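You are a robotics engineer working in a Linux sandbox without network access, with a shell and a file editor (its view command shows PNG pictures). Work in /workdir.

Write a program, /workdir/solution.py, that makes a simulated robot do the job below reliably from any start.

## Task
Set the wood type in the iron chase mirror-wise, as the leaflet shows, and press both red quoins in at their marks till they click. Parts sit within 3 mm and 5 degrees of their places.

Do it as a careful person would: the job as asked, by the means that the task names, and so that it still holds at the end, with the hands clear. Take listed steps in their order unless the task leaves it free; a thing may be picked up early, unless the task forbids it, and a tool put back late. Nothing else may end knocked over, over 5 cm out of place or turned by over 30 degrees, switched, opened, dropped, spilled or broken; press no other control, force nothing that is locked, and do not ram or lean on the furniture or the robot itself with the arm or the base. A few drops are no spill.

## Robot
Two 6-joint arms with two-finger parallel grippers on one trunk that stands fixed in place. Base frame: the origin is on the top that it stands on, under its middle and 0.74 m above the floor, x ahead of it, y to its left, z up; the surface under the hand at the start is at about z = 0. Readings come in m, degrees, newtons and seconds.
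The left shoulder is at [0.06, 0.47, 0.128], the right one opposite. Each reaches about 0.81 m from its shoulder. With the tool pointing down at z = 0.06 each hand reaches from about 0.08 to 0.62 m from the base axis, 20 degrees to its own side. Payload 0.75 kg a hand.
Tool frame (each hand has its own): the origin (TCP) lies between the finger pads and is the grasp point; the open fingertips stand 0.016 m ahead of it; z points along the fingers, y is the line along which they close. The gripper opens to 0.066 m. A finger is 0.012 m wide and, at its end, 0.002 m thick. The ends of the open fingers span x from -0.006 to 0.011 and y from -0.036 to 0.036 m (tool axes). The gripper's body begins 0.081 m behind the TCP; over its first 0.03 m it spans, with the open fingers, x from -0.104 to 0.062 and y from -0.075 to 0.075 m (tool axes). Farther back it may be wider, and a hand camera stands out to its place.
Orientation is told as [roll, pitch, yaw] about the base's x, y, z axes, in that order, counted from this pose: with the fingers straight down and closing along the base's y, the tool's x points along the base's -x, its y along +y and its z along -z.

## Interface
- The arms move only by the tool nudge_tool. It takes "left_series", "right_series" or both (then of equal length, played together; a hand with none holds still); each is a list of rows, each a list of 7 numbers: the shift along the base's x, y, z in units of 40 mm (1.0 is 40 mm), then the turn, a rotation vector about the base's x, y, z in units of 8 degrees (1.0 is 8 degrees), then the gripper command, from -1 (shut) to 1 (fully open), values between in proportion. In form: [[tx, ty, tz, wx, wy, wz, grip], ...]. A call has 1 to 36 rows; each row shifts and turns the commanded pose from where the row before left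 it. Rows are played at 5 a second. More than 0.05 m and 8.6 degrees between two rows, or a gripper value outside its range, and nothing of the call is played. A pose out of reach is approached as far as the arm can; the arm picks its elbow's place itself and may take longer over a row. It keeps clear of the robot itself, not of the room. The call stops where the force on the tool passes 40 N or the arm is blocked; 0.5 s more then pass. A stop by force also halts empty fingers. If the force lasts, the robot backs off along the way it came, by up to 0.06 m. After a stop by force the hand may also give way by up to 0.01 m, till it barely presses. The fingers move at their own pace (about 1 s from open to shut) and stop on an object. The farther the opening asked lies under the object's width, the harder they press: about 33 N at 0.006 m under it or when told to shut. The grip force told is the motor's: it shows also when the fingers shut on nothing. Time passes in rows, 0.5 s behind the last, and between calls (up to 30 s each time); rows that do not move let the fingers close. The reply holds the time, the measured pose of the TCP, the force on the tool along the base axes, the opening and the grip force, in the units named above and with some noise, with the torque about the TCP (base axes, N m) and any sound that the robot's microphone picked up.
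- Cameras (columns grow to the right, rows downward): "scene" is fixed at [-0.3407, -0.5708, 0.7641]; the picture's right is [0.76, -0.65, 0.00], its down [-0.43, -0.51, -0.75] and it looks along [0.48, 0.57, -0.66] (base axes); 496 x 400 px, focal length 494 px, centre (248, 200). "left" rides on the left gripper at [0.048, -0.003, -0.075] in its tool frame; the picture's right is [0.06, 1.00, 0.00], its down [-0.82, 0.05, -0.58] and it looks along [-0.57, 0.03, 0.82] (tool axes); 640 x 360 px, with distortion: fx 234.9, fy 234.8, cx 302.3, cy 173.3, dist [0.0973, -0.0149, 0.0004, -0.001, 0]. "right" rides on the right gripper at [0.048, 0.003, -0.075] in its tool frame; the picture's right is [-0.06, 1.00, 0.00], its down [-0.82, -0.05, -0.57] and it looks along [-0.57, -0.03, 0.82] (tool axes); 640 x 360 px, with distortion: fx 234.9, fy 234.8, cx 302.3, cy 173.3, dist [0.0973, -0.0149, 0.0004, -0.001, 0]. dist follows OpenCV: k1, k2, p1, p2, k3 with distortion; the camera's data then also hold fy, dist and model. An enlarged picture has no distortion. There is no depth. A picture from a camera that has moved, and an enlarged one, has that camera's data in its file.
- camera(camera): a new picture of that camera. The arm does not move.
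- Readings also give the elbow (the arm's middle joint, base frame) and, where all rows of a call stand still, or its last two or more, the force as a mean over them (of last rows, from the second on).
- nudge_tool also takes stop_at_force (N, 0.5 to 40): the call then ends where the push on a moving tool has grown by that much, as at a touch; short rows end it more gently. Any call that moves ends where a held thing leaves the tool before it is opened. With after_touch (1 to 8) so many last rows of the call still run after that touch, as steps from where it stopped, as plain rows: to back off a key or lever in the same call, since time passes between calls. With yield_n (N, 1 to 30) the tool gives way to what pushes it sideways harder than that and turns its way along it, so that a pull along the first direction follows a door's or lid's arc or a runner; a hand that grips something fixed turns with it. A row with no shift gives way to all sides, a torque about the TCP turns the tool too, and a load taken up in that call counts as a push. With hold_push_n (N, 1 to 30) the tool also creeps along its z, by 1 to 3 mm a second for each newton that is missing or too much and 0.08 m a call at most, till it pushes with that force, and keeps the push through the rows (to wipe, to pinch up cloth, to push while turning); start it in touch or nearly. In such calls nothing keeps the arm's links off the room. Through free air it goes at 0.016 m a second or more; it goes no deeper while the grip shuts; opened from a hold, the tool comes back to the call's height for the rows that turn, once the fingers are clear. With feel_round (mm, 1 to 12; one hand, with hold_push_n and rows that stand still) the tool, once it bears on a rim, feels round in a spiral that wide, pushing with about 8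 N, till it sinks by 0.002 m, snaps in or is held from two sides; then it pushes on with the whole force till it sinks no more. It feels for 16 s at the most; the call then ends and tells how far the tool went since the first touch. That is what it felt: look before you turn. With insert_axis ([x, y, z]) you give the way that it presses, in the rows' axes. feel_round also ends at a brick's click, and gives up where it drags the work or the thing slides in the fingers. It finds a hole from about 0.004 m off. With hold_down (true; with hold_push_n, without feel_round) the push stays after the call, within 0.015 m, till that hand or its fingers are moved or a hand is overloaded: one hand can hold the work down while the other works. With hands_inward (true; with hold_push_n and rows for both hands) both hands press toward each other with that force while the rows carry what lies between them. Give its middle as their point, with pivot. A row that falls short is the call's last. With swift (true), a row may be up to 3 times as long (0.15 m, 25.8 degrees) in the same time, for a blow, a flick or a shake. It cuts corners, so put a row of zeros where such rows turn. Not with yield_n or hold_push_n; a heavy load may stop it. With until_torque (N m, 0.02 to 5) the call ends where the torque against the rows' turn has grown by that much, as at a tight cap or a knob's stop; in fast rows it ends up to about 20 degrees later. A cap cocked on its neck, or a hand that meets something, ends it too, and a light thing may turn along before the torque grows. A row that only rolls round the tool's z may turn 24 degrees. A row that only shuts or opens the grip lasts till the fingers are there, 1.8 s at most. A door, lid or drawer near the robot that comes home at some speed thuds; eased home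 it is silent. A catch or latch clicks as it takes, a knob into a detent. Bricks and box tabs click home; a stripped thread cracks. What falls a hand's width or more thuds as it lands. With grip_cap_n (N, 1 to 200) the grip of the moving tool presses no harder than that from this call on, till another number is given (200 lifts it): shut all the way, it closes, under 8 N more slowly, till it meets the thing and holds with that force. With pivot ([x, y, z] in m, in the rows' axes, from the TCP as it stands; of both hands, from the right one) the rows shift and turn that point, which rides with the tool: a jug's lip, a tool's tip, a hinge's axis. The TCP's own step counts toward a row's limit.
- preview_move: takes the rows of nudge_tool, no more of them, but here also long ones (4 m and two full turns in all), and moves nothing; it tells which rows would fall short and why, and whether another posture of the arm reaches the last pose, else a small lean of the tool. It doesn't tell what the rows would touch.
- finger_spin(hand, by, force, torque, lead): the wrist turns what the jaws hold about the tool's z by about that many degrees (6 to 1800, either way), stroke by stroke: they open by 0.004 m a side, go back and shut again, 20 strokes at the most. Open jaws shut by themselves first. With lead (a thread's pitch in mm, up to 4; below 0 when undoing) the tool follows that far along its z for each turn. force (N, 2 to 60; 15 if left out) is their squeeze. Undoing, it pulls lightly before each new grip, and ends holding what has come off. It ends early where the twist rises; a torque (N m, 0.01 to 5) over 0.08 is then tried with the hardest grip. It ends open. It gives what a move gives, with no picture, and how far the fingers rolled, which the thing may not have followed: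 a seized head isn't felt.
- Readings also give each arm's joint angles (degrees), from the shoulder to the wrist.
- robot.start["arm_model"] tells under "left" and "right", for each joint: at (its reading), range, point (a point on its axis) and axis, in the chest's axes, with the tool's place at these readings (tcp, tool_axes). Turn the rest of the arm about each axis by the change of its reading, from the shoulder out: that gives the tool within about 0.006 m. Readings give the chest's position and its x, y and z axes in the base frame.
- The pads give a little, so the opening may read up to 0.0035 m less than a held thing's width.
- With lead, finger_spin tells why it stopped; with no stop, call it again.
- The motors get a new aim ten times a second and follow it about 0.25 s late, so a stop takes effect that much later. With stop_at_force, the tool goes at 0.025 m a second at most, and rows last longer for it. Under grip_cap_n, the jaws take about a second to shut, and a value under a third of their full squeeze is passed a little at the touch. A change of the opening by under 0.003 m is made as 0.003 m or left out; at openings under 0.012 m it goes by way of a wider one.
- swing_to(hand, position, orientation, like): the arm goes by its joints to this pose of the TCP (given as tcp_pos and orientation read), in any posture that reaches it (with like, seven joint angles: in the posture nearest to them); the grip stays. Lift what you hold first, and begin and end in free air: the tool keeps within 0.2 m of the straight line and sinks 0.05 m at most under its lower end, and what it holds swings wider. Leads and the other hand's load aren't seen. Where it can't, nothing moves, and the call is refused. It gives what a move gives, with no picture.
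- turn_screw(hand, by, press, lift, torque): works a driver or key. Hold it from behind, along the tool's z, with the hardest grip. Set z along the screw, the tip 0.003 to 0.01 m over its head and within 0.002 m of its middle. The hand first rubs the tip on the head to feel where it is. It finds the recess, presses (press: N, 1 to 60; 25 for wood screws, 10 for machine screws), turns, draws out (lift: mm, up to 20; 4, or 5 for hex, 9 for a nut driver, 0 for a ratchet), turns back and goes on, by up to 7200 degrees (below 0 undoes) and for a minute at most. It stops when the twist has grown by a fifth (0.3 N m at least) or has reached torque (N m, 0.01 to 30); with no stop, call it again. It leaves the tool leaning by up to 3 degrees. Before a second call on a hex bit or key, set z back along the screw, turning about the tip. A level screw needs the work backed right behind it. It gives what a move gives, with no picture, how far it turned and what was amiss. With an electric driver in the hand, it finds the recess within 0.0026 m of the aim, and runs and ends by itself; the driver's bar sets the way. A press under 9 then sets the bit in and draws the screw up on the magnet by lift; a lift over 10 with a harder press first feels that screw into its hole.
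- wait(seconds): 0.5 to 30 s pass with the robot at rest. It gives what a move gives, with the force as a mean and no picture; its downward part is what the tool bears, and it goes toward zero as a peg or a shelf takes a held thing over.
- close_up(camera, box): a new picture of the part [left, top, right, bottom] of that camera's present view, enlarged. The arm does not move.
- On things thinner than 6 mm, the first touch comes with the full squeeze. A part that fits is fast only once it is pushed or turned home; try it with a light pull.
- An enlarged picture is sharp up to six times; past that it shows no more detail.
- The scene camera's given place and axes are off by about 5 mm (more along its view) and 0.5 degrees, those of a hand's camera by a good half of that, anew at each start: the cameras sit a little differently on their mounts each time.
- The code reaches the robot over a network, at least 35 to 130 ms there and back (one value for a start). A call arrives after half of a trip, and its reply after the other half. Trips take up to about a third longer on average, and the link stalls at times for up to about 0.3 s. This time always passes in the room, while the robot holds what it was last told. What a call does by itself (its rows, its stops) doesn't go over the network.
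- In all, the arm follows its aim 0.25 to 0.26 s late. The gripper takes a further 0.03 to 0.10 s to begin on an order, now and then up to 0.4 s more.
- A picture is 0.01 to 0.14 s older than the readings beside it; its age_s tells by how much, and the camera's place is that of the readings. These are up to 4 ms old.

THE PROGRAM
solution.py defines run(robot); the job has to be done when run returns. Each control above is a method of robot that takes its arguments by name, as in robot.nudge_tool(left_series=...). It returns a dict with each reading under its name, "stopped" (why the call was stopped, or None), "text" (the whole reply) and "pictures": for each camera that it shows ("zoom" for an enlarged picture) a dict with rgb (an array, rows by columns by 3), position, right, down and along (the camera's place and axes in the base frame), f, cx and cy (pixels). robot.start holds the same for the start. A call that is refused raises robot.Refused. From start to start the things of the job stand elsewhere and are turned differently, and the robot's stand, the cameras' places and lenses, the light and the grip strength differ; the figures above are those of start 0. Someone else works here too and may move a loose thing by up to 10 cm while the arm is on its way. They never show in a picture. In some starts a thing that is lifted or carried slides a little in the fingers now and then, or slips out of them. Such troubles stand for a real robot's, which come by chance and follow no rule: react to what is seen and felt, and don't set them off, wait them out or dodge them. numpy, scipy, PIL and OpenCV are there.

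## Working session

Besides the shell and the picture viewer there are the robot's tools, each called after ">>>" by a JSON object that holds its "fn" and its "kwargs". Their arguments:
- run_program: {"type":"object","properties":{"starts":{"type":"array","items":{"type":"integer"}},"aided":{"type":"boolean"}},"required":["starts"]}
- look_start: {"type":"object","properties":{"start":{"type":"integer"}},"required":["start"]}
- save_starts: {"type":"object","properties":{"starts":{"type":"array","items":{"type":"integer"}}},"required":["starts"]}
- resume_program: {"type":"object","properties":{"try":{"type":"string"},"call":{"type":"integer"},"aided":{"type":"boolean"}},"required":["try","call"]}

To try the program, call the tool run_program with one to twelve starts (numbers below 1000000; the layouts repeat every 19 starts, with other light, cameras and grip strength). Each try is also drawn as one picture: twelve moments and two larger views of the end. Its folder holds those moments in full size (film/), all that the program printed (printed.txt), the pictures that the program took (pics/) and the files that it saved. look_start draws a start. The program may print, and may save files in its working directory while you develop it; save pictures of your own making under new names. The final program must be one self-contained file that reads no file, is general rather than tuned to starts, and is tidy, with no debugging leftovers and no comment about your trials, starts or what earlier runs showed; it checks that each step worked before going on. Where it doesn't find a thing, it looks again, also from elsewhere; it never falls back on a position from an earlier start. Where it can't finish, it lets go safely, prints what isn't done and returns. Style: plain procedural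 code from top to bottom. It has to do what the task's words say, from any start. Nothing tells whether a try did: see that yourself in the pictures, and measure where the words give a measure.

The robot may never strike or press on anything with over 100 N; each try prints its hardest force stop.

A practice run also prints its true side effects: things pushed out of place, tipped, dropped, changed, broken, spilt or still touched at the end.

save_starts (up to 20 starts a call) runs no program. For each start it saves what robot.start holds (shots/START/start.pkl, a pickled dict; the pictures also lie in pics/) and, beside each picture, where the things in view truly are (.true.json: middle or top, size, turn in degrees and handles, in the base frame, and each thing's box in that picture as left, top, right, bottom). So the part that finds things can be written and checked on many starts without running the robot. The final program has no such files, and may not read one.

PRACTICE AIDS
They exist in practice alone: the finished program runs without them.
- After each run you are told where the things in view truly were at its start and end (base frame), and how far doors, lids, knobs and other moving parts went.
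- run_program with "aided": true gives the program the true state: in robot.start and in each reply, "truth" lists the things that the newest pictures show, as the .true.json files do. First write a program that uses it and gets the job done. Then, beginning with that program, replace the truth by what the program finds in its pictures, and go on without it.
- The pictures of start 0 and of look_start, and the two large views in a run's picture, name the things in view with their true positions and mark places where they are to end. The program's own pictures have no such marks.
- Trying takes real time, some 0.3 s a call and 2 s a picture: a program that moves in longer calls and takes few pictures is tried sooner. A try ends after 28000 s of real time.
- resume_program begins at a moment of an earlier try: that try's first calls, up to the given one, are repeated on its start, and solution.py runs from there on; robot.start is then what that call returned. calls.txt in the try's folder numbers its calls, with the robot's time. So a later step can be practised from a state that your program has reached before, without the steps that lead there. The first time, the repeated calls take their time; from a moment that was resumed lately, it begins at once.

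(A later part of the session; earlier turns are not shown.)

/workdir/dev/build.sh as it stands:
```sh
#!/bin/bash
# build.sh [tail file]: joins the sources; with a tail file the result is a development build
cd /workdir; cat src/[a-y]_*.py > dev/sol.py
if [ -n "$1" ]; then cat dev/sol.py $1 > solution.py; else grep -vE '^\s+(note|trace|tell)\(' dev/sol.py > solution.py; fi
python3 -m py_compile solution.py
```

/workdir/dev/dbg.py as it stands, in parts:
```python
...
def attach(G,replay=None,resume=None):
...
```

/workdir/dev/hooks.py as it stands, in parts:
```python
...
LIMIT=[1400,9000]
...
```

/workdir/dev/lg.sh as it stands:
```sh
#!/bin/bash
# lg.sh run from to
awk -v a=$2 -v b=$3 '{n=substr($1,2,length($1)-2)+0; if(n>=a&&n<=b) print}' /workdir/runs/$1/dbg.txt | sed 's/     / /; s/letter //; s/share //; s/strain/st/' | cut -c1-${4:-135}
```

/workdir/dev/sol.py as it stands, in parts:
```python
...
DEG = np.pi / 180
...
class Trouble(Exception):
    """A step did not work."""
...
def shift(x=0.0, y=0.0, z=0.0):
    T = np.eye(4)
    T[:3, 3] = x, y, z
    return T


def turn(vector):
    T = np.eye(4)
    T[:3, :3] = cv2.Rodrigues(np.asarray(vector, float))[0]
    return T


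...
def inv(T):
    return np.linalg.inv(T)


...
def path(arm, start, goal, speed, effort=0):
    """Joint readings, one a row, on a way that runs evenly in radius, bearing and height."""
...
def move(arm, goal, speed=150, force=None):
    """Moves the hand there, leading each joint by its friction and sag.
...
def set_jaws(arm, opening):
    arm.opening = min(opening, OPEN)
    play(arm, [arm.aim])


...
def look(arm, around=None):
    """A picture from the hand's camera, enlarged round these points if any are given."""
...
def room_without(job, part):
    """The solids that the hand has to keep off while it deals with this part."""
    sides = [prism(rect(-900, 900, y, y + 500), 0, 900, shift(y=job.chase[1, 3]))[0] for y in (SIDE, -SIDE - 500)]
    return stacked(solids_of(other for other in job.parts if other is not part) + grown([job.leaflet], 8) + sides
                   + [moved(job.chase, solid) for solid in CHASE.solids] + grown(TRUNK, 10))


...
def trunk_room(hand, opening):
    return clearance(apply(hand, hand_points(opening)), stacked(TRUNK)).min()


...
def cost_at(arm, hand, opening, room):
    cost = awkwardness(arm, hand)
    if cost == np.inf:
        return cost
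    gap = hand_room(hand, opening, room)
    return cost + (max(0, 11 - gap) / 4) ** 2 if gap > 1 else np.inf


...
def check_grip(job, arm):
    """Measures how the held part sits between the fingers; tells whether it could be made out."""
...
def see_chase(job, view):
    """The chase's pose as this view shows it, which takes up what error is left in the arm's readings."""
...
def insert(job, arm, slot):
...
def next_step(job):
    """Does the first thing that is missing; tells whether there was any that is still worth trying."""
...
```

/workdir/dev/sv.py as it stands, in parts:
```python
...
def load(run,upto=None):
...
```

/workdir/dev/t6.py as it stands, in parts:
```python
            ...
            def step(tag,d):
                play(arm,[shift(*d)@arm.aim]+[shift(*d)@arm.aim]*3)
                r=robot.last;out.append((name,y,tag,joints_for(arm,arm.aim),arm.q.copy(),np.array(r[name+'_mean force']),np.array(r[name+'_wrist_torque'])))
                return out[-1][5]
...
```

```bash
cd /workdir; cut -c1-150 runs/026_start38/dbg.txt | grep -v "place [&STOPNIR] \|place letter\|spacer" | sed -n 1,75p | sed 's/     / /'
```

```text
[544] thick reglet 87.2 -190.6 6.4 -68.8 69.3 -69.7 right cost 0.0 grip 0.0 3.4 8.0 90.0 -0.1 -0.1  t 731
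[547] identify thick reglet share 0.86 n 376 strain 3.7 | 86.4 -190.0 3.7 -68.0 69.8 -69.1
[549] second thick reglet share 0.90 n 273 strain 0.2 | 86.4 -189.6 3.5 -68.0 69.8 -69.1
[553] grip thick reglet share 0.89 n 219 strain 0.3 | moved -0.2 0.1 0.0 0.1 -0.5 0.1 | grip 0.4 3.9 7.9 89.9 0.3 0.2 w 14.7
[557] grip thick reglet share 0.87 n 220 strain 1.6 | moved -1.7 -0.0 0.0 0.0 -0.6 -0.0 | grip -2.2 -4.0 8.0 1.1 -126.8 -126.9 w 14.7
[560] pass thick reglet share 0.82 n 148 strain 3.9 | -0.1 3.6 -1.1 -0.1 0.2 -0.3
[573] grip thick reglet share 0.87 n 99 strain 1.6 | moved -1.4 -0.1 -0.4 0.1 7.2 0.1 | grip 58.9 -0.1 5.7 42.5 -0.2 174.8 w 11.7
[578] thick reglet 297.7 303.6 0.0 0.0 0.0 79.0 left cost 0.3 grip 0.0 0.0 7.5 0.0 0.0 180.0  t 809
[581] identify thick reglet share 0.91 n 370 strain 2.2 | 299.8 303.2 -1.9 0.5 -0.5 79.2
[583] second thick reglet share 0.90 n 272 strain 1.1 | 299.0 303.8 -2.4 0.5 -0.5 79.1
[587] grip thick reglet share 0.89 n 221 strain 2.1 | moved -1.8 -0.1 0.0 -0.0 -0.8 0.2 | grip -2.4 -0.1 7.4 -1.4 0.0 179.8 w 11.7
[589] grip thick reglet share 0.77 n 221 strain 0.5 | moved 0.1 -0.1 0.1 -0.1 -0.0 -0.1 | grip -2.3 -0.2 7.3 -1.4 0.2 179.8 w 11.7
[590] chase  share 0.95 n 104 strain 0.1 | 0.1 -0.1 0.4 -0.1 0.2 -0.0
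[593] near 6.2 1.3 5.1 0.1 0.3 -0.0
[594] low 5.5 0.5 -1.1 0.0 0.4 0.2
[595] left 2.0 1.5 6.2 0.2 -3.7 0.4
[596] down 1.6 0.5 -0.1 -0.2 -0.1 0.1
[601] chase  share 0.90 n 287 strain 0.1 | 0.1 -0.5 0.3 -0.1 0.1 -0.1
[602] place thick reglet share 0.83 n 271 strain 1.0 | -45.4 -0.4 -0.3 -0.1 0.1 -90.4
[604] chase  share 0.80 n 371 strain 0.6 | 0.1 -0.5 1.4 0.1 0.1 -0.2
[608] push thick reglet -0.7 -0.1 0.4 0.2 -0.0 0.0
[609] back -5.6 -0.2 1.3 0.1 -0.0 0.1
[613] chase  share 0.77 n 379 strain 0.1 | 0.1 0.4 -0.4 0.0 0.1 0.0
[613] place thick reglet share 0.86 n 574 strain 4.8 | -38.5 -0.0 0.2 0.7 -0.6 -90.0
[613] quoin 381.2 145.1 8.3 -73.3 67.3 73.3 left cost 12.8 grip 0.0 0.0 11.0 82.2 -0.0 -160.1 via 473.8 229.5 0.0 0.0 0.0 50.9 t 870
[616] identify quoin share 0.96 n 292 strain 0.9 | 378.6 144.2 6.7 -72.6 66.8 73.0
[618] second quoin share 0.96 n 292 strain 0.2 | 378.8 144.0 6.9 -72.5 66.8 73.1
[622] grip quoin share 0.98 n 225 strain 0.4 | moved -0.1 -0.1 0.2 0.1 -0.2 0.3 | grip -0.3 -0.1 11.3 -82.8 -0.4 159.6 w 42.9
[625] grip quoin share 0.85 n 225 strain 0.1 | moved -0.1 0.0 -0.1 0.1 0.4 -0.1 | grip -0.4 -0.0 11.3 -82.2 -0.5 160.0 w 42.9
[630] quoin 442.6 -95.5 8.0 24.1 87.1 -24.1 right cost 38.5 grip 0.0 0.0 11.0 0.0 -89.5 0.0 via 225.9 -223.2 8.0 118.0 17.9 -118.0 t 896
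[634] identify quoin share 0.96 n 292 strain 0.6 | 441.4 -95.3 9.1 24.1 87.6 -23.9
[636] second quoin share 0.97 n 292 strain 0.2 | 441.4 -95.7 9.2 24.1 87.5 -23.9
[640] grip quoin share 0.89 n 246 strain 0.4 | moved 0.6 0.1 -0.4 0.1 -0.5 -0.1 | grip -0.8 -0.1 10.7 -0.1 -89.1 -0.0 w 42.9
[643] grip quoin share 0.83 n 247 strain 0.0 | moved -0.0 -0.0 -0.0 0.0 -0.0 -0.0 | grip -0.8 -0.1 10.7 -0.1 -89.1 -0.0 w 42.9
[649] quoin 225.5 -224.6 8.0 118.0 17.9 -118.0 right cost 12.7 grip 0.0 0.0 11.0 81.7 -0.0 -160.4 via 123.1 -122.2 0.0 0.0 0.0 125.4 t 929
[653] identify quoin share 0.83 n 220 strain 0.5 | 224.8 -226.5 7.9 118.1 17.6 -118.2
[655] second quoin share 0.97 n 292 strain 0.5 | 225.1 -226.5 7.5 118.2 17.6 -118.1
[659] grip quoin share 0.98 n 221 strain 1.4 | moved 1.4 0.1 -0.8 0.1 -0.1 0.3 | grip 0.6 0.0 12.7 -82.0 -0.3 160.0 w 42.9
[662] grip quoin share 0.88 n 221 strain 0.1 | moved -0.1 0.0 -0.1 -0.1 0.3 -0.0 | grip 0.5 0.1 12.6 -81.6 -0.2 160.2 w 42.9
[667] quoin 123.2 -122.7 0.0 0.0 0.0 125.4 right cost 0.1 grip 0.0 0.0 14.0 0.0 0.0 0.0  t 960
[670] identify quoin share 0.96 n 282 strain 1.7 | 124.1 -126.1 -0.5 -0.4 0.3 125.8
[672] second quoin share 0.91 n 282 strain 0.1 | 124.1 -126.0 -0.7 -0.3 0.3 125.7
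[676] grip quoin share 0.74 n 275 strain 0.5 | moved 0.8 0.0 0.2 -0.0 0.6 -0.1 | grip 0.1 -0.0 14.1 0.0 -0.6 0.1 w 42.9
[679] grip quoin share 0.78 n 275 strain 0.1 | moved 0.1 0.0 0.1 0.0 -0.3 0.0 | grip -0.0 -0.1 14.0 0.0 -0.3 0.1 w 42.9
[680] chase  share 0.89 n 248 strain 1.7 | -0.4 -2.2 -0.8 0.4 0.3 -0.1
[682] near -2.4 -5.2 10.5 0.1 -0.1 -0.0
[683] low 2.0 -5.8 5.1 0.2 -0.2 0.2
[684] left 3.5 1.1 4.1 -6.2 -0.4 0.2
[685] down 3.5 2.2 4.6 0.7 -0.6 0.2
[686] down 3.8 3.5 3.8 0.6 -0.5 0.0
[687] press 7 -49.2 46.4 3.1 1.1 -0.3 -0.1 [0.8, 7.9, 12.9] []
[688] press 11 -49.2 46.0 2.2 1.3 -0.3 -0.2 [4.4, 13.4, 19.1] []
[689] press 15 -49.3 45.6 1.4 1.7 -0.5 -0.2 [2.3, 4.7, 18.1] []
[690] press 19 -50.1 44.9 -4.4 1.6 -0.4 0.1 [2.9, 10.9, 17.9] []
[691] press 23 -50.6 45.5 -6.9 1.9 -0.5 0.4 [5.9, 20.1, 28.9] ['heard: snap']
[695] quoin 472.2 229.5 0.0 0.0 0.0 50.9 left cost 0.0 grip 0.0 0.0 14.0 0.0 0.0 0.0  t 1044
[700] identify quoin share 0.97 n 282 strain 0.5 | 470.7 228.6 -0.9 0.0 0.0 50.9
[702] second quoin share 0.98 n 282 strain 0.1 | 471.0 228.5 -1.0 0.0 -0.0 50.8
[706] grip quoin share 0.78 n 277 strain 0.2 | moved 0.3 -0.1 -0.3 -0.1 0.3 0.1 | grip -0.2 0.1 14.6 0.1 -0.3 -0.1 w 42.9
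[708] grip quoin share 0.76 n 277 strain 0.2 | moved 0.2 0.0 0.5 0.1 -0.3 -0.1 | grip -0.4 0.1 14.1 -0.0 -0.1 -0.0 w 42.9
[709] chase  share 0.88 n 117 strain 0.7 | -0.3 -0.5 0.1 -0.4 0.3 0.0
[712] near -2.8 -2.9 10.1 0.2 -0.0 -0.1
[713] low -0.7 0.1 -0.1 0.6 0.1 -0.0
[714] left -0.5 0.7 3.5 -6.5 -0.2 -0.2
[715] down -0.3 0.9 1.3 -0.1 0.0 0.2
[716] press 7 -53.4 -45.1 1.5 -0.5 0.1 0.4 [2.1, -5.0, 8.4] ['heard: snap']
[724] chase  share 0.82 n 243 strain 0.3 | 0.7 -0.1 -0.1 -0.3 0.1 0.0
[727] chase  share 0.93 n 195 strain 0.2 | -0.4 0.9 -0.2 0.0 -0.1 0.1
[729] !! []
[729] END thick reglet -1.0 -0.0 0.0 0.0
[729] END quoin -0.0 -0.0 0.0 0.0 | quoin 0.0 -0.0 0.0 0.0
```

View /workdir/runs/026_start38/film.png

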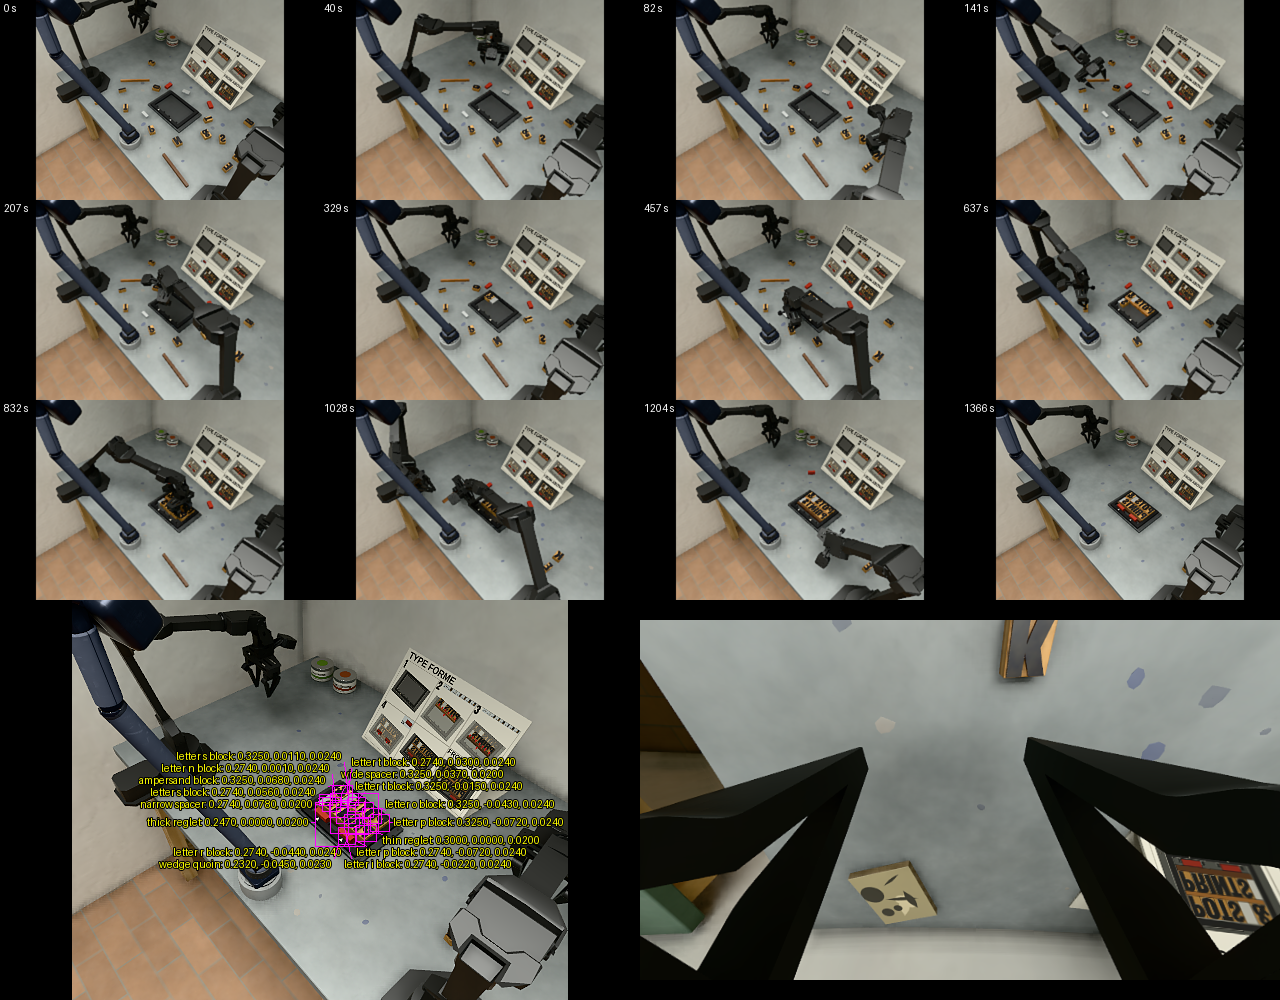

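```bash
cd /workdir; cat dev/mf.py; ls runs/026_start38/fit | tr '\n' ' '; python3 dev/mf.py 026_start38 560 573 679 680 708 709
```

```text
import sys,cv2,glob,numpy as np
run=sys.argv[1];ims=[];labs=[]
for a in sys.argv[2:]:
    for f in sorted(glob.glob(f'/workdir/runs/{run}/fit/{int(a):04d}_*')):
        ims.append(cv2.imread(f)[:,:,::-1].copy());labs.append(f.split('/')[-1][:-4])
import hooks
hooks.montage(ims,n=2 if len(ims)>1 else 1,size=(800,450) if len(ims)>1 else (1280,720),labels=labs)
0547_identify.jpg 0549_second.jpg 0553_grip.jpg 0557_grip.jpg 0560_pass.jpg 0573_grip.jpg 0581_identify.jpg 0583_second.jpg 0587_grip.jpg 0589_grip.jpg 0590_chase.jpg 0601_chase.jpg 0602_place.jpg 0604_chase.jpg 0613_chase.jpg 0613_place.jpg 0616_identify.jpg 0618_second.jpg 0622_grip.jpg 0625_grip.jpg 0634_identify.jpg 0636_second.jpg 0640_grip.jpg 0643_grip.jpg 0653_identify.jpg 0655_second.jpg 0659_grip.jpg 0662_grip.jpg 0670_identify.jpg 0672_second.jpg 0676_grip.jpg 0679_grip.jpg 0680_chase.jpg 0700_identify.jpg 0702_second.jpg 0706_grip.jpg 0708_grip.jpg 0709_chase.jpg 0724_chase.jpg 0724_place.jpg 0727_chase.jpg 0727_place.jpg 
```

View /workdir/view/a.png

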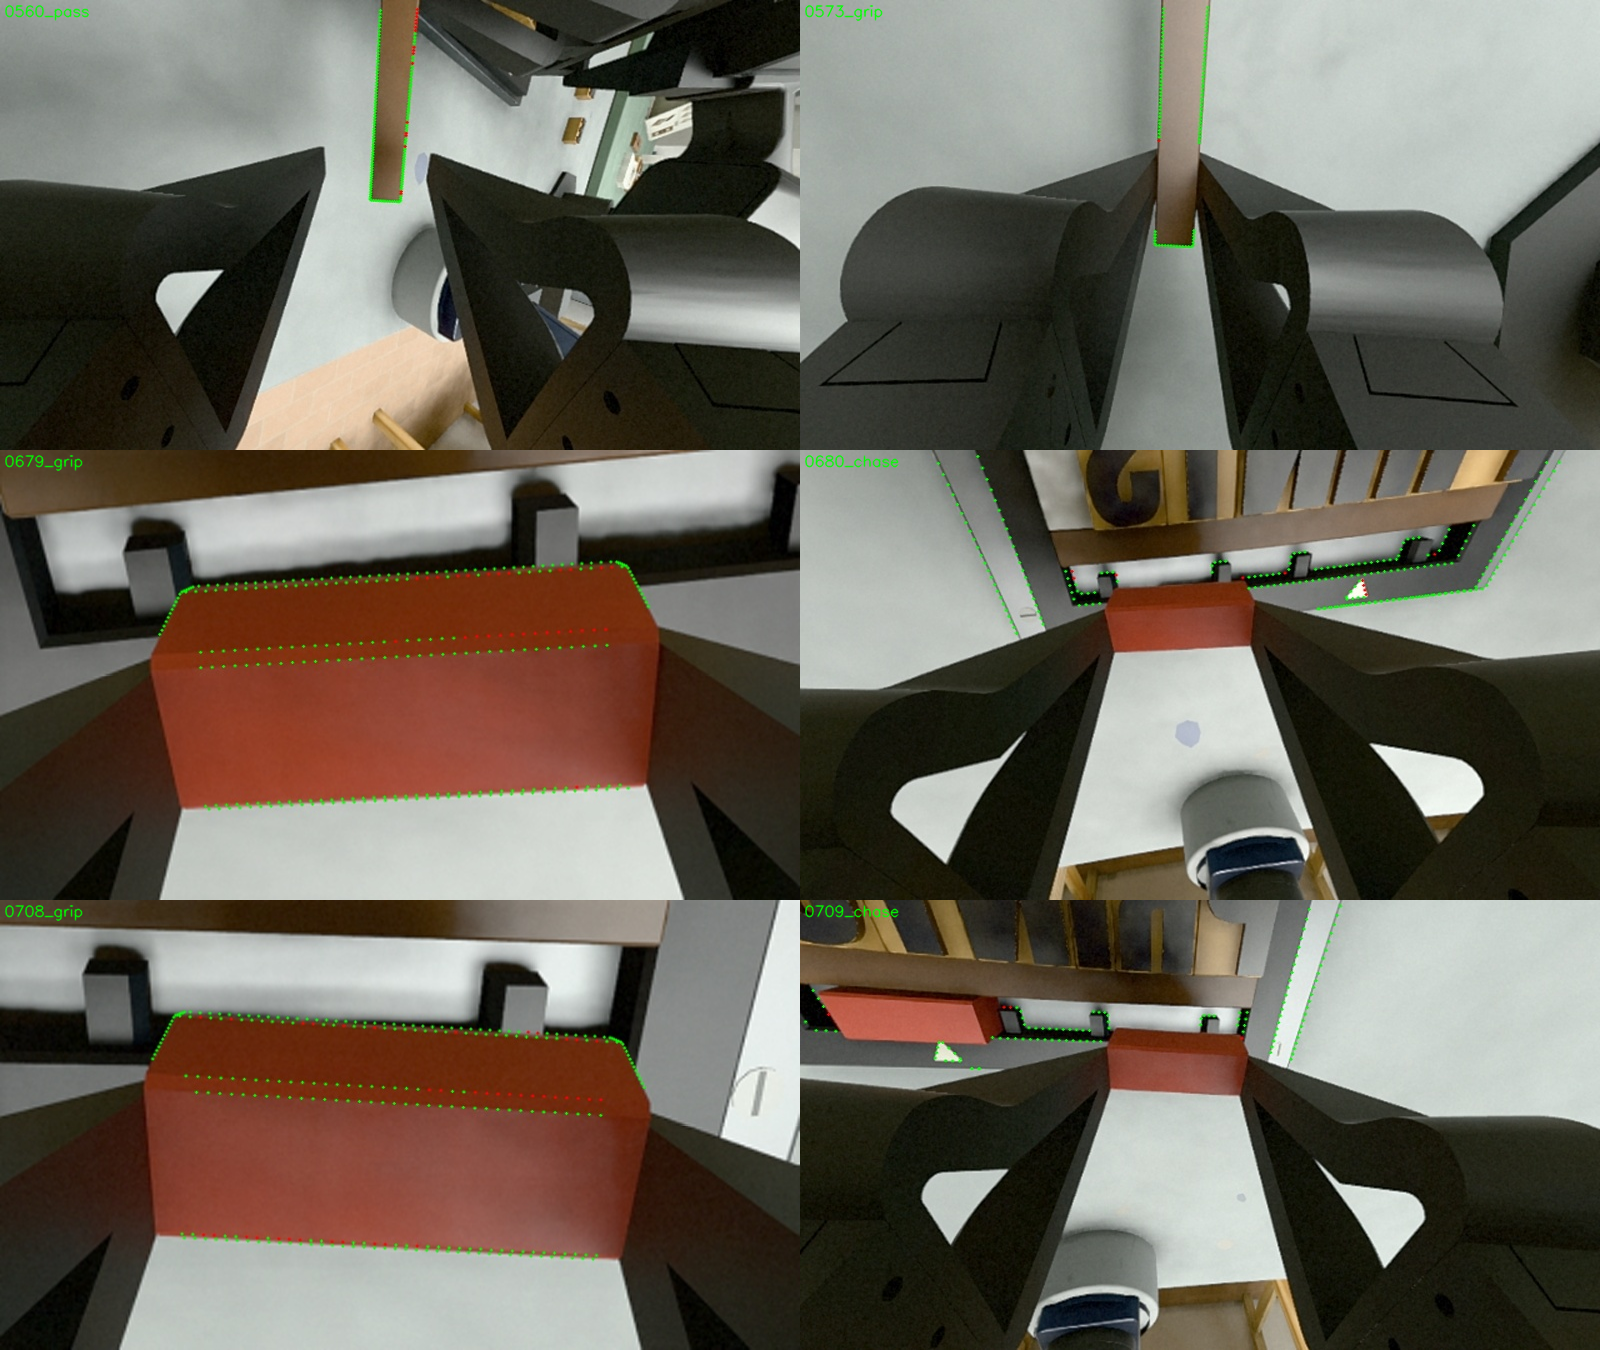

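```bash
cd /workdir; cat > dev/t8.py <<'E'


import sys; sys.path.insert(0,'/workdir/dev')
import hooks, dbg
def after_resume(job):
    global trace
    t0=trace
    def trace(what,T,arm=None):
        t0(what,T,arm)
        a=[a for a in job.arms if a.load]
        if a and what.split()[0] in('near','low','left','down','press'):
            a=a[0];g=a.load.grip;q,h=a.q,a.hand
            check_grip(job,a);new=a.load.grip;a.load.grip=g
            ch=see_chase(job,look(a))
            t0('    TRUE',inv(ch)@a.hand@inv(new))
            a.q,a.hand=q,h
    next_step(job)
dbg.attach(globals(), resume=lambda robot: '/workdir/runs/026_start38/jobs/0667.pkl')
E
dev/build.sh dev/t8.py; sed -n '1,2p;666,668p' runs/026_start38/calls.txt; wc -l runs/026_start38/calls.txt
```

```text
1 2.2 s nudge_tool
2 2.3 s camera
666 1226.6 s nudge_tool
667 1229.3 s nudge_tool
668 1236.6 s nudge_tool
729 runs/026_start38/calls.txt
```

>>> {"fn": "resume_program", "kwargs": {"try": "026_start38", "call": 667}}

```text
start 38: the program ran to its end; ended at 1286 s after 39 calls; force stops 0; side effects: none; picture: runs/027_start38/film.png
truly, at the start (base frame, m): letter p block middle [0.109, -0.023, 0.012], turned 157.0 degrees; letter o block middle [0.318, 0.181, 0.012], turned 28.0 degrees; letter t block middle [0.366, -0.162, 0.012], turned 69.0 degrees; letter s block middle [0.446, 0.377, 0.012], turned -167.0 degrees; wide spacer middle [0.424, 0.047, 0.008], turned -162.0 degrees; ampersand block middle [0.289, -0.214, 0.012], turned 163.0 degrees; thin reglet middle [0.266, 0.317, 0.008], turned 141.0 degrees; letter p block middle [0.014, 0.31, 0.012], turned 65.0 degrees; letter r block middle [0.504, -0.312, 0.012], turned 177.0 degrees; letter i block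 middle [0.159, 0.295, 0.012], turned -111.0 degrees; letter n block middle [0.158, -0.152, 0.012], turned -13.0 degrees; letter t block middle [0.097, 0.174, 0.012], turned 144.0 degrees; letter s block middle [0.326, -0.283, 0.012], turned 133.0 degrees; narrow spacer middle [0.147, 0.074, 0.008], turned 179.0 degrees; thick reglet middle [0.056, -0.241, 0.008], turned -98.0 degrees; wedge quoin middle [0.386, 0.152, 0.008], turned -175.0 degrees
truly, at the end (base frame, m): letter t block middle [0.325, -0.015, 0.024], turned -90.0 degrees; letter s block middle [0.274, 0.057, 0.024], turned -90.0 degrees; wide spacer middle [0.325, 0.037, 0.02], turned -90.0 degrees; thin reglet middle [0.3, 0.0, 0.02], turned 90.0 degrees; letter p block middle [0.274, -0.072, 0.024], turned -90.0 degrees; letter r block middle [0.274, -0.044, 0.024], turned -90.0 degrees; letter i block middle [0.274, -0.022, 0.024], turned -90.0 degrees; letter n block middle [0.274, 0.002, 0.024], turned -90.0 degrees; letter t block middle [0.274, 0.031, 0.024], turned -90.0 degrees; letter s block middle [0.325, 0.011, 0.024], turned -90.0 degrees; narrow spacer middle [0.274, 0.078, 0.02], turned 90.0 degrees; thick reglet middle [0.247, 0.0, 0.02], turned 90.0 degrees; wedge quoin middle [0.476, 0.224, 0.011], turned 140.0 degrees; wedge quoin middle [0.232, 0.045, 0.023], turned 90.0 degrees; ink tin middle [0.71, 0.46, 0.026], turned -74.0 degrees; leaflet middle [0.626, -0.001, 0.133], turned -97.0 degrees
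```

```bash
cd /workdir; r=$(ls -d runs/027*); grep -v "chase \|END" $r/dbg.txt | sed 's/     / /; s/| grip.*//' | cut -c1-130
```

```text
[667] quoin 123.2 -122.7 0.0 0.0 0.0 125.4 right cost 0.1 grip 0.0 0.0 14.0 0.0 0.0 0.0  t 264
[670] identify quoin share 0.96 n 282 strain 1.6 | 123.4 -126.0 -0.7 -0.3 0.3 125.2
[672] second quoin share 0.90 n 282 strain 0.1 | 123.7 -126.0 -0.7 -0.3 0.3 125.2
[679] grip quoin share 0.70 n 283 strain 0.5 | moved 0.7 0.0 0.3 -0.0 0.7 -0.2 
[682] grip quoin share 0.74 n 282 strain 0.1 | moved 0.1 0.0 0.1 0.0 -0.4 0.1 
[685] near -2.3 -5.5 11.9 0.0 -0.1 0.1
[686] grip quoin share 0.74 n 282 strain 0.0 | moved -0.0 -0.0 -0.0 0.0 0.1 0.0 
[687]     TRUE -56.2 39.5 15.4 -6.2 0.4 -0.0
[688] low 1.0 -5.9 1.9 -0.5 0.0 -0.0
[689] grip quoin share 0.71 n 227 strain 3.1 | moved -0.7 -0.2 -0.8 -0.2 2.1 0.2 
[690]     TRUE -54.2 37.4 4.7 -6.8 2.4 -0.2
[691] left 1.0 2.4 5.1 -6.3 -0.1 -0.0
[692] grip quoin share 0.72 n 227 strain 3.7 | moved -0.8 -0.4 -0.9 -0.2 2.1 0.2 
[693]     TRUE -54.1 45.1 4.8 -6.3 2.6 0.0
[694] down 0.9 2.3 1.3 -0.1 -0.0 -0.0
[695] grip quoin share 0.65 n 282 strain 2.3 | moved 0.8 0.0 1.3 -0.1 -1.7 0.1 
[696]     TRUE -51.3 45.3 3.8 -0.0 -1.3 -0.0
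[697] press 7 -51.7 45.0 1.0 0.3 0.1 -0.1 [0.8, 0.9, 11.6] []
[698] grip quoin share 0.66 n 282 strain 0.6 | moved 0.3 -0.0 0.5 0.0 -1.0 0.1 
[699]     TRUE -52.4 45.0 2.2 0.2 -0.6 -0.1
[700] press 11 -51.8 44.8 -0.1 0.3 0.1 -0.1 [2.7, 11.6, 18.4] ['heard: snap']
[701] grip quoin share 0.73 n 263 strain 1.0 | moved -0.4 -0.0 -0.3 0.1 1.4 -0.0 
[702]     TRUE -53.6 45.2 0.4 0.4 1.7 -0.2
```

```bash
cd /workdir; cat > dev/t9.py <<'E'


import sys, os; sys.path.insert(0,'/workdir/dev')
import hooks, dbg
hooks.LIMIT[0]=1800
CHAOS={'41':{'thin reglet':(70,0),'letter S':(0,45),'wide spacer':(0,50),'letter I':(0,40),'thick reglet':(65,0)},
       '44':{'letter &':(50,0),'thin reglet':(-70,0),'narrow spacer':(0,-45),'letter N':(0,-50),'letter T':(55,20)}}
_pick=pick_up
def pick_up(job,part,step,todo=CHAOS.get(os.getcwd().split('start')[-1],{})):
    _pick(job,part,step)
    if part.kind.name in todo:
        arm=step.arm;a,b=todo.pop(part.kind.name)
        P=arm.hand@inv(arm.load.grip)
        for s in (1,-1):
            H=shift(z=15)@P@turn(X*a*s*DEG)@turn(Y*b*s*DEG)@arm.load.grip
            if cost_at(arm,shift(z=-20)@H,40,room_without(job,part))<60 and trunk_room(H,66)>40:
                move(arm,H,80);break
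        set_jaws(arm,66);set_jaws(arm,0)
        raise Trouble('CHAOS dropped '+part.kind.name)
dbg.attach(globals())
E
dev/build.sh dev/t9.py; python3 - <<'E'
import os
print(os.listdir('/workdir/runs/027_start38'))
E
grep -n getcwd dev/*.py | head -3
```

```text
['dbg.txt', 'film', 'jobs', 'calls.txt', 'solution.py', 'fit', 'printed.txt', 'cases.pkl', 'pics', 'log.pkl', 'film.png']
dev/t2.py:38:    robot=hooks.Recorder(robot);robot.run='../../'+os.getcwd().lstrip('/')
dev/t9.py:9:def pick_up(job,part,step,todo=CHAOS.get(os.getcwd().split('start')[-1],{})):
```

>>> {"fn": "run_program", "kwargs": {"starts": [34,106,41,44]}}

```text
start 34: the program ran to its end; ended at 1384 s after 767 calls; force stops 0; side effects: none; picture: runs/028_start34/film.png
truly, at the start (base frame, m): letter p block middle [0.071, -0.18, 0.012], turned 129.0 degrees; letter o block middle [0.352, 0.273, 0.012], turned 78.0 degrees; letter t block middle [0.381, -0.367, 0.012], turned 39.0 degrees; letter s block middle [0.057, 0.093, 0.012], turned -63.0 degrees; wide spacer middle [0.003, -0.107, 0.008], turned -127.0 degrees; ampersand block middle [0.293, -0.364, 0.012], turned 18.0 degrees; thin reglet middle [0.221, 0.157, 0.008], turned -1.0 degrees; letter p block middle [0.23, 0.279, 0.012], turned -24.0 degrees; letter r block middle [0.136, -0.355, 0.012], turned -78.0 degrees; letter i block middle [0.167, 0.091, 0.012], turned -21.0 degrees; letter n block middle [0.417, -0.506, 0.012], turned -56.0 degrees; letter t block middle [0.125, 0.249, 0.012], turned -114.0 degrees; letter s block middle [0.362, -0.304, 0.012], turned -78.0 degrees; narrow spacer middle [0.199, 0.21, 0.008], turned -57.0 degrees; thick reglet middle [0.37, -0.433, 0.008], turned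 3.0 degrees; wedge quoin middle [0.404, -0.067, 0.008], turned -47.0 degrees
truly, at the end (base frame, m): letter p block middle [0.275, -0.222, 0.024], turned -90.0 degrees; letter o block middle [0.275, -0.192, 0.024], turned -90.0 degrees; letter t block middle [0.275, -0.164, 0.024], turned -90.0 degrees; letter s block middle [0.224, -0.093, 0.024], turned -90.0 degrees; wide spacer middle [0.275, -0.113, 0.02], turned 90.0 degrees; ampersand block middle [0.275, -0.082, 0.024], turned -90.0 degrees; thin reglet middle [0.25, -0.15, 0.02], turned -90.0 degrees; letter p block middle [0.224, -0.222, 0.024], turned -90.0 degrees; letter r block middle [0.224, -0.193, 0.024], turned -90.0 degrees; letter i block middle [0.224, -0.172, 0.024], turned 90.0 degrees; letter n block middle [0.224, -0.148, 0.024], turned -90.0 degrees; letter t block middle [0.224, -0.119, 0.024], turned -90.0 degrees; letter s block middle [0.275, -0.139, 0.024], turned -90.0 degrees; narrow spacer middle [0.224, -0.072, 0.02], turned -90.0 degrees; thick reglet middle [0.197, -0.15, 0.02], turned 90.0 degrees; wedge quoin middle [0.182, -0.105, 0.023], turned 90.0 degrees
[442] Trouble: the letter K lies otherwise than thought
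[767] The forme is set, and both quoins have clicked home.

start 106: the program ran to its end; ended at 1444 s after 838 calls; force stops 0; side effects: none; picture: runs/028_start106/film.png
truly, at the start (base frame, m): letter p block middle [0.079, -0.274, 0.012], turned -81.0 degrees; letter o block middle [0.361, 0.14, 0.012], turned 6.0 degrees; letter t block middle [0.313, -0.296, 0.012], turned -27.0 degrees; letter s block middle [0.434, 0.073, 0.012], turned 49.0 degrees; wide spacer middle [0.079, -0.031, 0.008], turned -152.0 degrees; ampersand block middle [0.374, -0.386, 0.012], turned 105.0 degrees; thin reglet middle [0.156, 0.276, 0.008], turned -42.0 degrees; letter p block middle [0.23, 0.073, 0.012], turned -52.0 degrees; letter r block middle [0.151, -0.192, 0.012], turned 7.0 degrees; letter i block middle [0.081, -0.112, 0.012], turned 155.0 degrees; letter n block middle [0.441, -0.365, 0.012], turned -7.0 degrees; letter t block middle [0.255, 0.156, 0.012], turned 115.0 degrees; letter s block middle [0.385, -0.281, 0.012], turned -153.0 degrees; narrow spacer middle [0.082, 0.053, 0.008], turned -31.0 degrees; thick reglet middle [0.555, -0.39, 0.008], turned -71.0 degrees; wedge quoin middle [0.44, -0.119, 0.008], turned 131.0 degrees
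truly, at the end (base frame, m): letter p block middle [0.274, -0.172, 0.024], turned -90.0 degrees; letter o block middle [0.325, -0.142, 0.024], turned -90.0 degrees; letter t block middle [0.325, -0.114, 0.024], turned -90.0 degrees; letter s block middle [0.325, -0.088, 0.024], turned -90.0 degrees; wide spacer middle [0.325, -0.062, 0.02], turned 90.0 degrees; ampersand block middle [0.325, -0.031, 0.024], turned -90.0 degrees; thin reglet middle [0.3, -0.099, 0.02], turned -90.0 degrees; letter p block middle [0.325, -0.172, 0.024], turned -90.0 degrees; letter r block middle [0.274, -0.143, 0.024], turned -90.0 degrees; letter i block middle [0.274, -0.121, 0.024], turned -90.0 degrees; letter n block middle [0.274, -0.098, 0.024], turned -90.0 degrees; letter t block middle [0.274, -0.069, 0.024], turned -90.0 degrees; letter s block middle [0.274, -0.043, 0.024], turned -90.0 degrees; narrow spacer middle [0.274, -0.022, 0.02], turned 90.0 degrees; thick reglet middle [0.247, -0.1, 0.02], turned 90.0 degrees; wedge quoin middle [0.232, -0.055, 0.023], turned 90.0 degrees
[142] Trouble: the right arm was stopped: out of reach
[558] Trouble: the letter P is not where it was
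[838] The forme is set, and both quoins have clicked home.

start 41: the program ran to its end; ended at 1757 s after 903 calls; force stops 0; side effects: none; picture: runs/028_start41/film.png
truly, at the start (base frame, m): letter p block middle [0.402, 0.0, 0.012], turned -167.0 degrees; letter o block middle [0.256, -0.187, 0.012], turned 82.0 degrees; letter t block middle [0.029, -0.251, 0.012], turned 1.0 degrees; letter s block middle [0.258, 0.451, 0.012], turned -44.0 degrees; wide spacer middle [0.34, 0.256, 0.008], turned 25.0 degrees; ampersand block middle [0.467, -0.056, 0.012], turned 140.0 degrees; thin reglet middle [0.169, 0.196, 0.008], turned -144.0 degrees; letter p block middle [0.043, 0.31, 0.012], turned -30.0 degrees; letter r block middle [0.526, -0.254, 0.012], turned -118.0 degrees; letter i block middle [0.132, -0.018, 0.012], turned 99.0 degrees; letter n block middle [0.046, -0.161, 0.012], turned -178.0 degrees; letter t block middle [0.345, 0.19, 0.012], turned 0.0 degrees; letter s block middle [0.299, -0.292, 0.012], turned 43.0 degrees; narrow spacer middle [0.397, 0.294, 0.008], turned -141.0 degrees; thick reglet middle [0.383, -0.261, 0.008], turned 84.0 degrees; wedge quoin middle [0.438, 0.173, 0.008], turned 149.0 degrees
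truly, at the end (base frame, m): letter p block middle [0.325, -0.072, 0.024], turned -90.0 degrees; letter o block middle [0.325, -0.042, 0.024], turned 90.0 degrees; letter t block middle [0.274, 0.031, 0.024], turned -90.0 degrees; letter s block middle [0.274, 0.057, 0.024], turned -90.0 degrees; wide spacer middle [0.325, 0.037, 0.02], turned 90.0 degrees; ampersand block middle [0.325, 0.068, 0.024], turned -90.0 degrees; thin reglet middle [0.3, 0.0, 0.02], turned 90.0 degrees; letter p block middle [0.274, -0.072, 0.024], turned -90.0 degrees; letter r block middle [0.274, -0.043, 0.024], turned -90.0 degrees; letter i block middle [0.274, -0.022, 0.024], turned -90.0 degrees; letter n block middle [0.274, 0.002, 0.024], turned -90.0 degrees; letter t block middle [0.325, -0.014, 0.024], turned -90.0 degrees; letter s block middle [0.325, 0.011, 0.024], turned -90.0 degrees; narrow spacer middle [0.274, 0.078, 0.02], turned -90.0 degrees; thick reglet middle [0.247, 0.0, 0.02], turned 90.0 degrees; wedge quoin middle [0.232, 0.045, 0.023], turned 90.0 degrees
[149] Trouble: CHAOS dropped wide spacer
[188] Trouble: the letter S is not where it was
[216] Trouble: CHAOS dropped letter S
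[337] Trouble: CHAOS dropped thin reglet
[490] Trouble: the letter N lies otherwise than thought
[526] Trouble: CHAOS dropped letter I
[728] Trouble: CHAOS dropped thick reglet
[903] The forme is set, and both quoins have clicked home.

start 44: the program ran to its end; ended at 1721 s after 865 calls; force stops 0; side effects: none; picture: runs/028_start44/film.png
truly, at the start (base frame, m): letter p block middle [0.458, -0.266, 0.012], turned -179.0 degrees; letter o block middle [0.176, 0.303, 0.012], turned -3.0 degrees; letter t block middle [0.252, -0.237, 0.012], turned -179.0 degrees; letter s block middle [0.446, 0.303, 0.012], turned 95.0 degrees; wide spacer middle [0.413, 0.37, 0.008], turned -107.0 degrees; ampersand block middle [0.069, -0.199, 0.012], turned -66.0 degrees; thin reglet middle [0.428, 0.182, 0.008], turned 63.0 degrees; letter p block middle [0.109, -0.092, 0.012], turned 138.0 degrees; letter r block middle [0.451, -0.346, 0.012], turned -142.0 degrees; letter i block middle [0.365, 0.298, 0.012], turned 78.0 degrees; letter n block middle [0.165, -0.266, 0.012], turned 104.0 degrees; letter t block middle [0.096, 0.257, 0.012], turned 26.0 degrees; letter s block middle [0.163, -0.175, 0.012], turned 61.0 degrees; narrow spacer middle [0.319, 0.369, 0.008], turned -131.0 degrees; thick reglet middle [0.338, -0.294, 0.008], turned -76.0 degrees; wedge quoin middle [0.433, -0.048, 0.008], turned -132.0 degrees
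truly, at the end (base frame, m): letter p block middle [0.325, -0.122, 0.024], turned -90.0 degrees; letter o block middle [0.325, -0.092, 0.024], turned 90.0 degrees; letter t block middle [0.325, -0.064, 0.024], turned -90.0 degrees; letter s block middle [0.274, 0.007, 0.024], turned -90.0 degrees; wide spacer middle [0.325, -0.013, 0.02], turned 90.0 degrees; ampersand block middle [0.325, 0.018, 0.024], turned -90.0 degrees; thin reglet middle [0.3, -0.05, 0.02], turned 90.0 degrees; letter p block middle [0.274, -0.122, 0.024], turned -90.0 degrees; letter r block middle [0.274, -0.093, 0.024], turned -90.0 degrees; letter i block middle [0.274, -0.071, 0.024], turned -90.0 degrees; letter n block middle [0.274, -0.048, 0.024], turned -90.0 degrees; letter t block middle [0.274, -0.019, 0.024], turned -90.0 degrees; letter s block middle [0.325, -0.039, 0.024], turned -90.0 degrees; narrow spacer middle [0.274, 0.028, 0.02], turned -90.0 degrees; thick reglet middle [0.247, -0.05, 0.02], turned -90.0 degrees; wedge quoin middle [0.232, -0.005, 0.023], turned 90.0 degrees
[124] Trouble: CHAOS dropped letter &
[143] Trouble: the letter & is not where it was
[271] Trouble: CHAOS dropped letter T
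[371] Trouble: CHAOS dropped thin reglet
[475] Trouble: CHAOS dropped narrow spacer
[570] Trouble: CHAOS dropped letter N
[865] The forme is set, and both quoins have clicked home.
```

```bash
cd /workdir; for r in 028_start41 028_start44; do echo == $r; grep -E " cost |Trouble| pass " runs/$r/dbg.txt | awk '/Trouble/{k=4} k>0{print; k--}' | sed 's/letter //; s/ t [0-9]*$//; s/grip.*via/via/; s/grip .*//' | cut -c1-125; done; echo == 106; dev/lg.sh 028_start106 110 165 150 | cut -c1-170; echo == 34;  dev/lg.sh 028_start34 110 113 450;  dev/lg.sh 028_start34 435 450
```

```text
== 028_start41
[149] !! Trouble: CHAOS dropped wide spacer
[162] wide spacer 329.8 269.0 0.1 0.4 0.3 -151.0 left cost 0.0 
[184] S 299.8 -291.9 0.4 -0.1 -1.1 41.8 right cost 0.8 
[188] !! Trouble: the S is not where it was
[201] S 323.6 -233.2 0.4 0.4 -1.5 42.7 right cost 0.8 
[216] !! Trouble: CHAOS dropped S
[229] S 332.2 -196.8 0.3 0.3 -0.8 93.4 right cost 0.6 
[253] T 347.0 193.2 0.2 -0.1 -0.6 -0.9 left cost 0.5 
[276] O 257.3 -183.5 0.3 0.5 -0.8 81.5 right cost 0.0 
[337] !! Trouble: CHAOS dropped thin reglet
[351] thin reglet 169.8 198.8 0.1 -1.3 -0.4 35.9 left cost 0.0 
[413] narrow spacer 398.0 296.1 0.2 0.2 -0.5 -140.9 left cost 0.0 
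[437] S 257.3 452.0 0.4 0.9 0.1 -44.5 left cost 0.0 
[490] !! Trouble: the N lies otherwise than thought
[490] N 44.8 -155.8 0.2 -0.5 0.6 -177.7 right cost 0.0 
[514] I 132.5 -15.4 0.2 -1.0 -0.8 -81.4 left cost 0.0 
[526] !! Trouble: CHAOS dropped I
[551] I 143.0 -8.7 7.0 -69.2 68.4 69.8 left cost 14.5 via 293.2 250.7 0.0 0.0 0.0 -87.8
[571] I 292.3 250.9 0.0 0.0 0.0 -87.8 left cost 0.0 
[594] R 528.7 -254.7 0.3 0.7 0.8 -117.4 right cost 1.1 
[728] !! Trouble: CHAOS dropped thick reglet
[742] thick reglet 405.8 -275.6 1.2 -2.8 -2.5 67.4 right cost 0.3 
[782] quoin 433.0 165.8 8.1 -45.4 80.8 45.6 left cost 17.8 via 205.8 332.6 0.0 0.0 0.0 26.1
[799] quoin 385.4 -132.4 8.4 -11.2 89.8 12.4 right cost 38.5 via 47.6 -200.9 8.0 109.5 30.9 -109.5
== 028_start44
[124] !! Trouble: CHAOS dropped &
[139] & 75.6 -221.2 18.0 36.7 83.6 -36.5 right cost 12.6 via 194.3 183.6 0.0 0.0 0.0 54.9
[143] !! Trouble: the & is not where it was
[161] & 36.1 -191.6 18.7 46.7 82.2 -44.4 right cost 12.9 via 228.7 130.9 0.0 0.0 0.0 31.9
[181] & 229.4 131.0 0.0 0.0 0.0 31.9 left cost 0.0 
[206] wide spacer 415.1 376.1 0.1 0.2 -0.3 73.6 left cost 0.3 
[271] !! Trouble: CHAOS dropped T
[284] T 264.1 -239.8 0.3 1.3 -0.4 -177.1 right cost 0.0 
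[308] O 179.8 305.7 0.1 -0.3 -0.3 177.1 left cost 2.7 
[332] P 470.6 -263.4 0.5 3.1 0.0 -178.5 right cost 0.4 
[371] !! Trouble: CHAOS dropped thin reglet
[385] thin reglet 480.7 165.8 4.4 81.4 42.8 43.3 left cost 0.0 
[399]     pass thin reglet share 0.13 n 400 strain 5.7 | 2.6 -2.5 -0.7 0.2 -0.5 -0.9
[419] thin reglet 68.9 -102.1 0.0 0.0 0.0 54.4 right cost 0.6 
[475] !! Trouble: CHAOS dropped narrow spacer
[488] narrow spacer 323.1 371.1 0.1 0.3 -0.2 -128.6 left cost 0.0 
[511] S 449.5 309.0 0.3 -0.6 -0.5 94.9 left cost 0.0 
[535] T 99.9 257.9 0.2 0.2 -0.6 26.6 left cost 0.0 
[570] !! Trouble: CHAOS dropped N
[583] N 191.0 -287.2 0.2 -0.5 0.0 135.7 right cost 0.0 
[605] I 367.5 303.5 0.1 -0.3 -0.1 78.3 left cost 0.9 
[628] R 464.4 -343.5 0.2 0.5 0.4 -141.2 right cost 0.6 
== 106
[112] chase 283.7 -100.5 12.0 0.0 0.0 -0.2 [array([-0.2,  0.4, -0.1,  0.9,  0.8,  2.5]), array([-0. ,  0.3, -0.3, -0.8,  1.6,  2. ])] 17
[112] [('O', 360, 141), ('&', 371, -389), ('S', 382, -284), ('P', 75, -273), ('K', 305, -485), ('thin reglet', 154, 277), ('E', 226, -485), ('T', 255,
[112] & 371.1 -388.5 0.3 -0.7 -0.6 104.4 right cost 0.1 grip 0.0 0.0 11.0 0.0 0.0 180.0  t 265
[115] identify & 0.84 n 435 st 0.5 | 372.8 -388.5 0.2 -0.4 -0.6 104.5
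[117] second & 0.82 n 429 st 0.3 | 372.7 -388.6 -0.1 -0.5 -0.5 104.6
[121] grip & 0.87 n 341 st 1.1 | moved -1.2 0.0 -0.7 -0.1 -0.6 -0.2 | grip -1.4 0.0 12.4 0.9 -0.1 -179.8 w 41.2
[124] grip & 0.86 n 340 st 0.3 | moved 0.1 -0.1 0.1 -0.2 0.1 0.1 | grip -1.3 -0.1 12.3 0.7 -0.4 -180.0 w 41.2
[125] chase  0.69 n 540 st 0.8 | -0.8 1.6 -0.8 0.3 0.1 0.1
[129] low 3.8 0.2 2.2 0.0 -0.1 0.2
[130] left 1.3 0.3 3.2 -0.2 -0.6 0.1
[131] down 1.2 0.5 0.3 0.0 -0.3 0.1
[136] chase  0.66 n 689 st 0.9 | -0.8 1.8 -0.6 0.4 -0.1 0.1
[137] place & 0.87 n 373 st 3.2 | 35.0 68.8 0.5 -0.1 -0.2 -90.0
[138] wide spacer 78.9 -28.9 0.1 -0.0 0.4 -151.5 right cost 5.9 grip 0.0 0.0 8.3 31.3 -0.0 177.3  t 323
[141] identify wide spacer 0.93 n 136 st 0.9 | 76.0 -30.6 0.3 -0.0 0.0 -152.0
[142] !! Trouble: the right arm was stopped: out of reach
[154] wide spacer 76.0 -30.6 0.0 0.0 0.0 28.0 right cost 8.0 grip 0.0 0.0 8.0 21.2 -21.2 88.2 via 63.8 -178.3 0.0 -0.0 -0.0 -110.9 t 334
[157] identify wide spacer 0.92 n 136 st 0.6 | 75.9 -28.9 1.4 0.0 -0.0 27.9
[159] second wide spacer 0.85 n 136 st 0.4 | 75.9 -29.2 0.9 0.0 -0.0 27.8
[163] grip wide spacer 0.80 n 85 st 1.4 | moved -1.7 0.0 -0.5 -0.0 0.1 0.0 | grip 0.0 0.5 9.6 21.4 -21.4 88.1 w 24.4
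== 34
[112] chase 235.7 -150.7 12.0 0.0 0.0 0.2 [array([ 0. ,  0.2, -0.3,  0.9,  1.2,  3.1]), array([-1. , -0.3, -0.1,  0.1,  1. ,  2. ])] 13
[112] [('R', 133, -354), ('N', 417, -512), ('P', 70, -180), ('T', 380, -370), ('quoin', 411, -196), ('thin reglet', 220, 157), ('I', 167, 91), ('T', 123, 248), ('&', 292, -362), ('P', 228, 279), ('quoin', 413, -62), ('S', 56, 91), ('E', 180, -535), ('S', 361, -307), ('N', 257, -535), ('O', 350, 275), ('thick reglet', 369, -431), ('wide spacer', 1, -103), ('narrow spacer', 197, 210)]
[112] & 291.5 -361.8 0.6 0.0 -1.7 17.1 right cost 0.3 grip 0.0 0.0 11.0 0.0 0.0 180.0  t 269
[437] chase  0.80 n 306 st 0.1 | -0.5 0.2 -0.6 0.0 0.1 -0.0
[438] place T 0.93 n 208 st 1.2 | -17.6 31.8 0.3 0.1 -0.2 -90.0
[438] N 257.3 -534.8 0.3 0.2 0.7 92.9 right cost 0.0 grip 0.0 0.0 11.0 0.0 0.0 0.0  t 791
[442] identify K 0.74 n 436 st 2.9 | 256.9 -537.6 1.7 -0.2 -0.6 -87.0
[442] !! Trouble: the K lies otherwise than thought
[442] N 417.3 -511.7 0.7 -0.3 -1.9 -54.9 right cost 0.0 grip 0.0 0.0 11.0 0.0 0.0 0.0  t 799
[446] identify N 0.77 n 438 st 3.5 | 415.1 -513.3 1.4 0.4 0.0 -55.4
[448] second N 0.86 n 397 st 3.2 | 415.0 -513.8 0.8 0.4 -0.5 -55.4
```

```bash
cd /workdir; dev/lg.sh 028_start44 385 420 160; python3 dev/mf.py 028_start44 $(ls runs/028_start44/fit | awk -F_ '$1>=390 && $1<=418{print $1+0}' | tail -4)
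```

```text
[385] thin reglet 480.7 165.8 4.4 81.4 42.8 43.3 left cost 0.0 grip 0.0 -1.4 8.0 0.1 -127.2 -127.2  t 755
[388] identify thin reglet 0.77 n 387 st 4.6 | 494.4 156.1 1.9 50.1 -93.8 -94.4
[390] second thin reglet 0.83 n 281 st 1.0 | 481.0 166.0 1.4 82.7 42.5 43.8
[394] grip thin reglet 0.90 n 225 st 1.2 | moved -1.0 -0.3 0.0 -0.0 -0.3 -0.2 | grip -1.2 -0.7 8.3 0.2 -127.0 -127.0 w 14.7
[396] grip thin reglet 0.85 n 225 st 0.8 | moved 0.3 0.1 0.1 -0.2 0.1 0.1 | grip 0.9 -0.8 7.8 -89.8 0.2 -0.1 w 14.7
[399] pass thin reglet 0.13 n 400 st 5.7 | 2.6 -2.5 -0.7 0.2 -0.5 -0.9
[412] grip thin reglet 0.90 n 321 st 3.8 | moved -2.6 0.0 -0.1 0.2 -0.0 -0.4 | grip -62.1 0.0 4.6 31.5 0.2 -176.8 w 7.3
[419] thin reglet 68.9 -102.1 0.0 0.0 0.0 54.4 right cost 0.6 grip 0.0 0.0 7.9 0.0 -10.0 0.0  t 825
```

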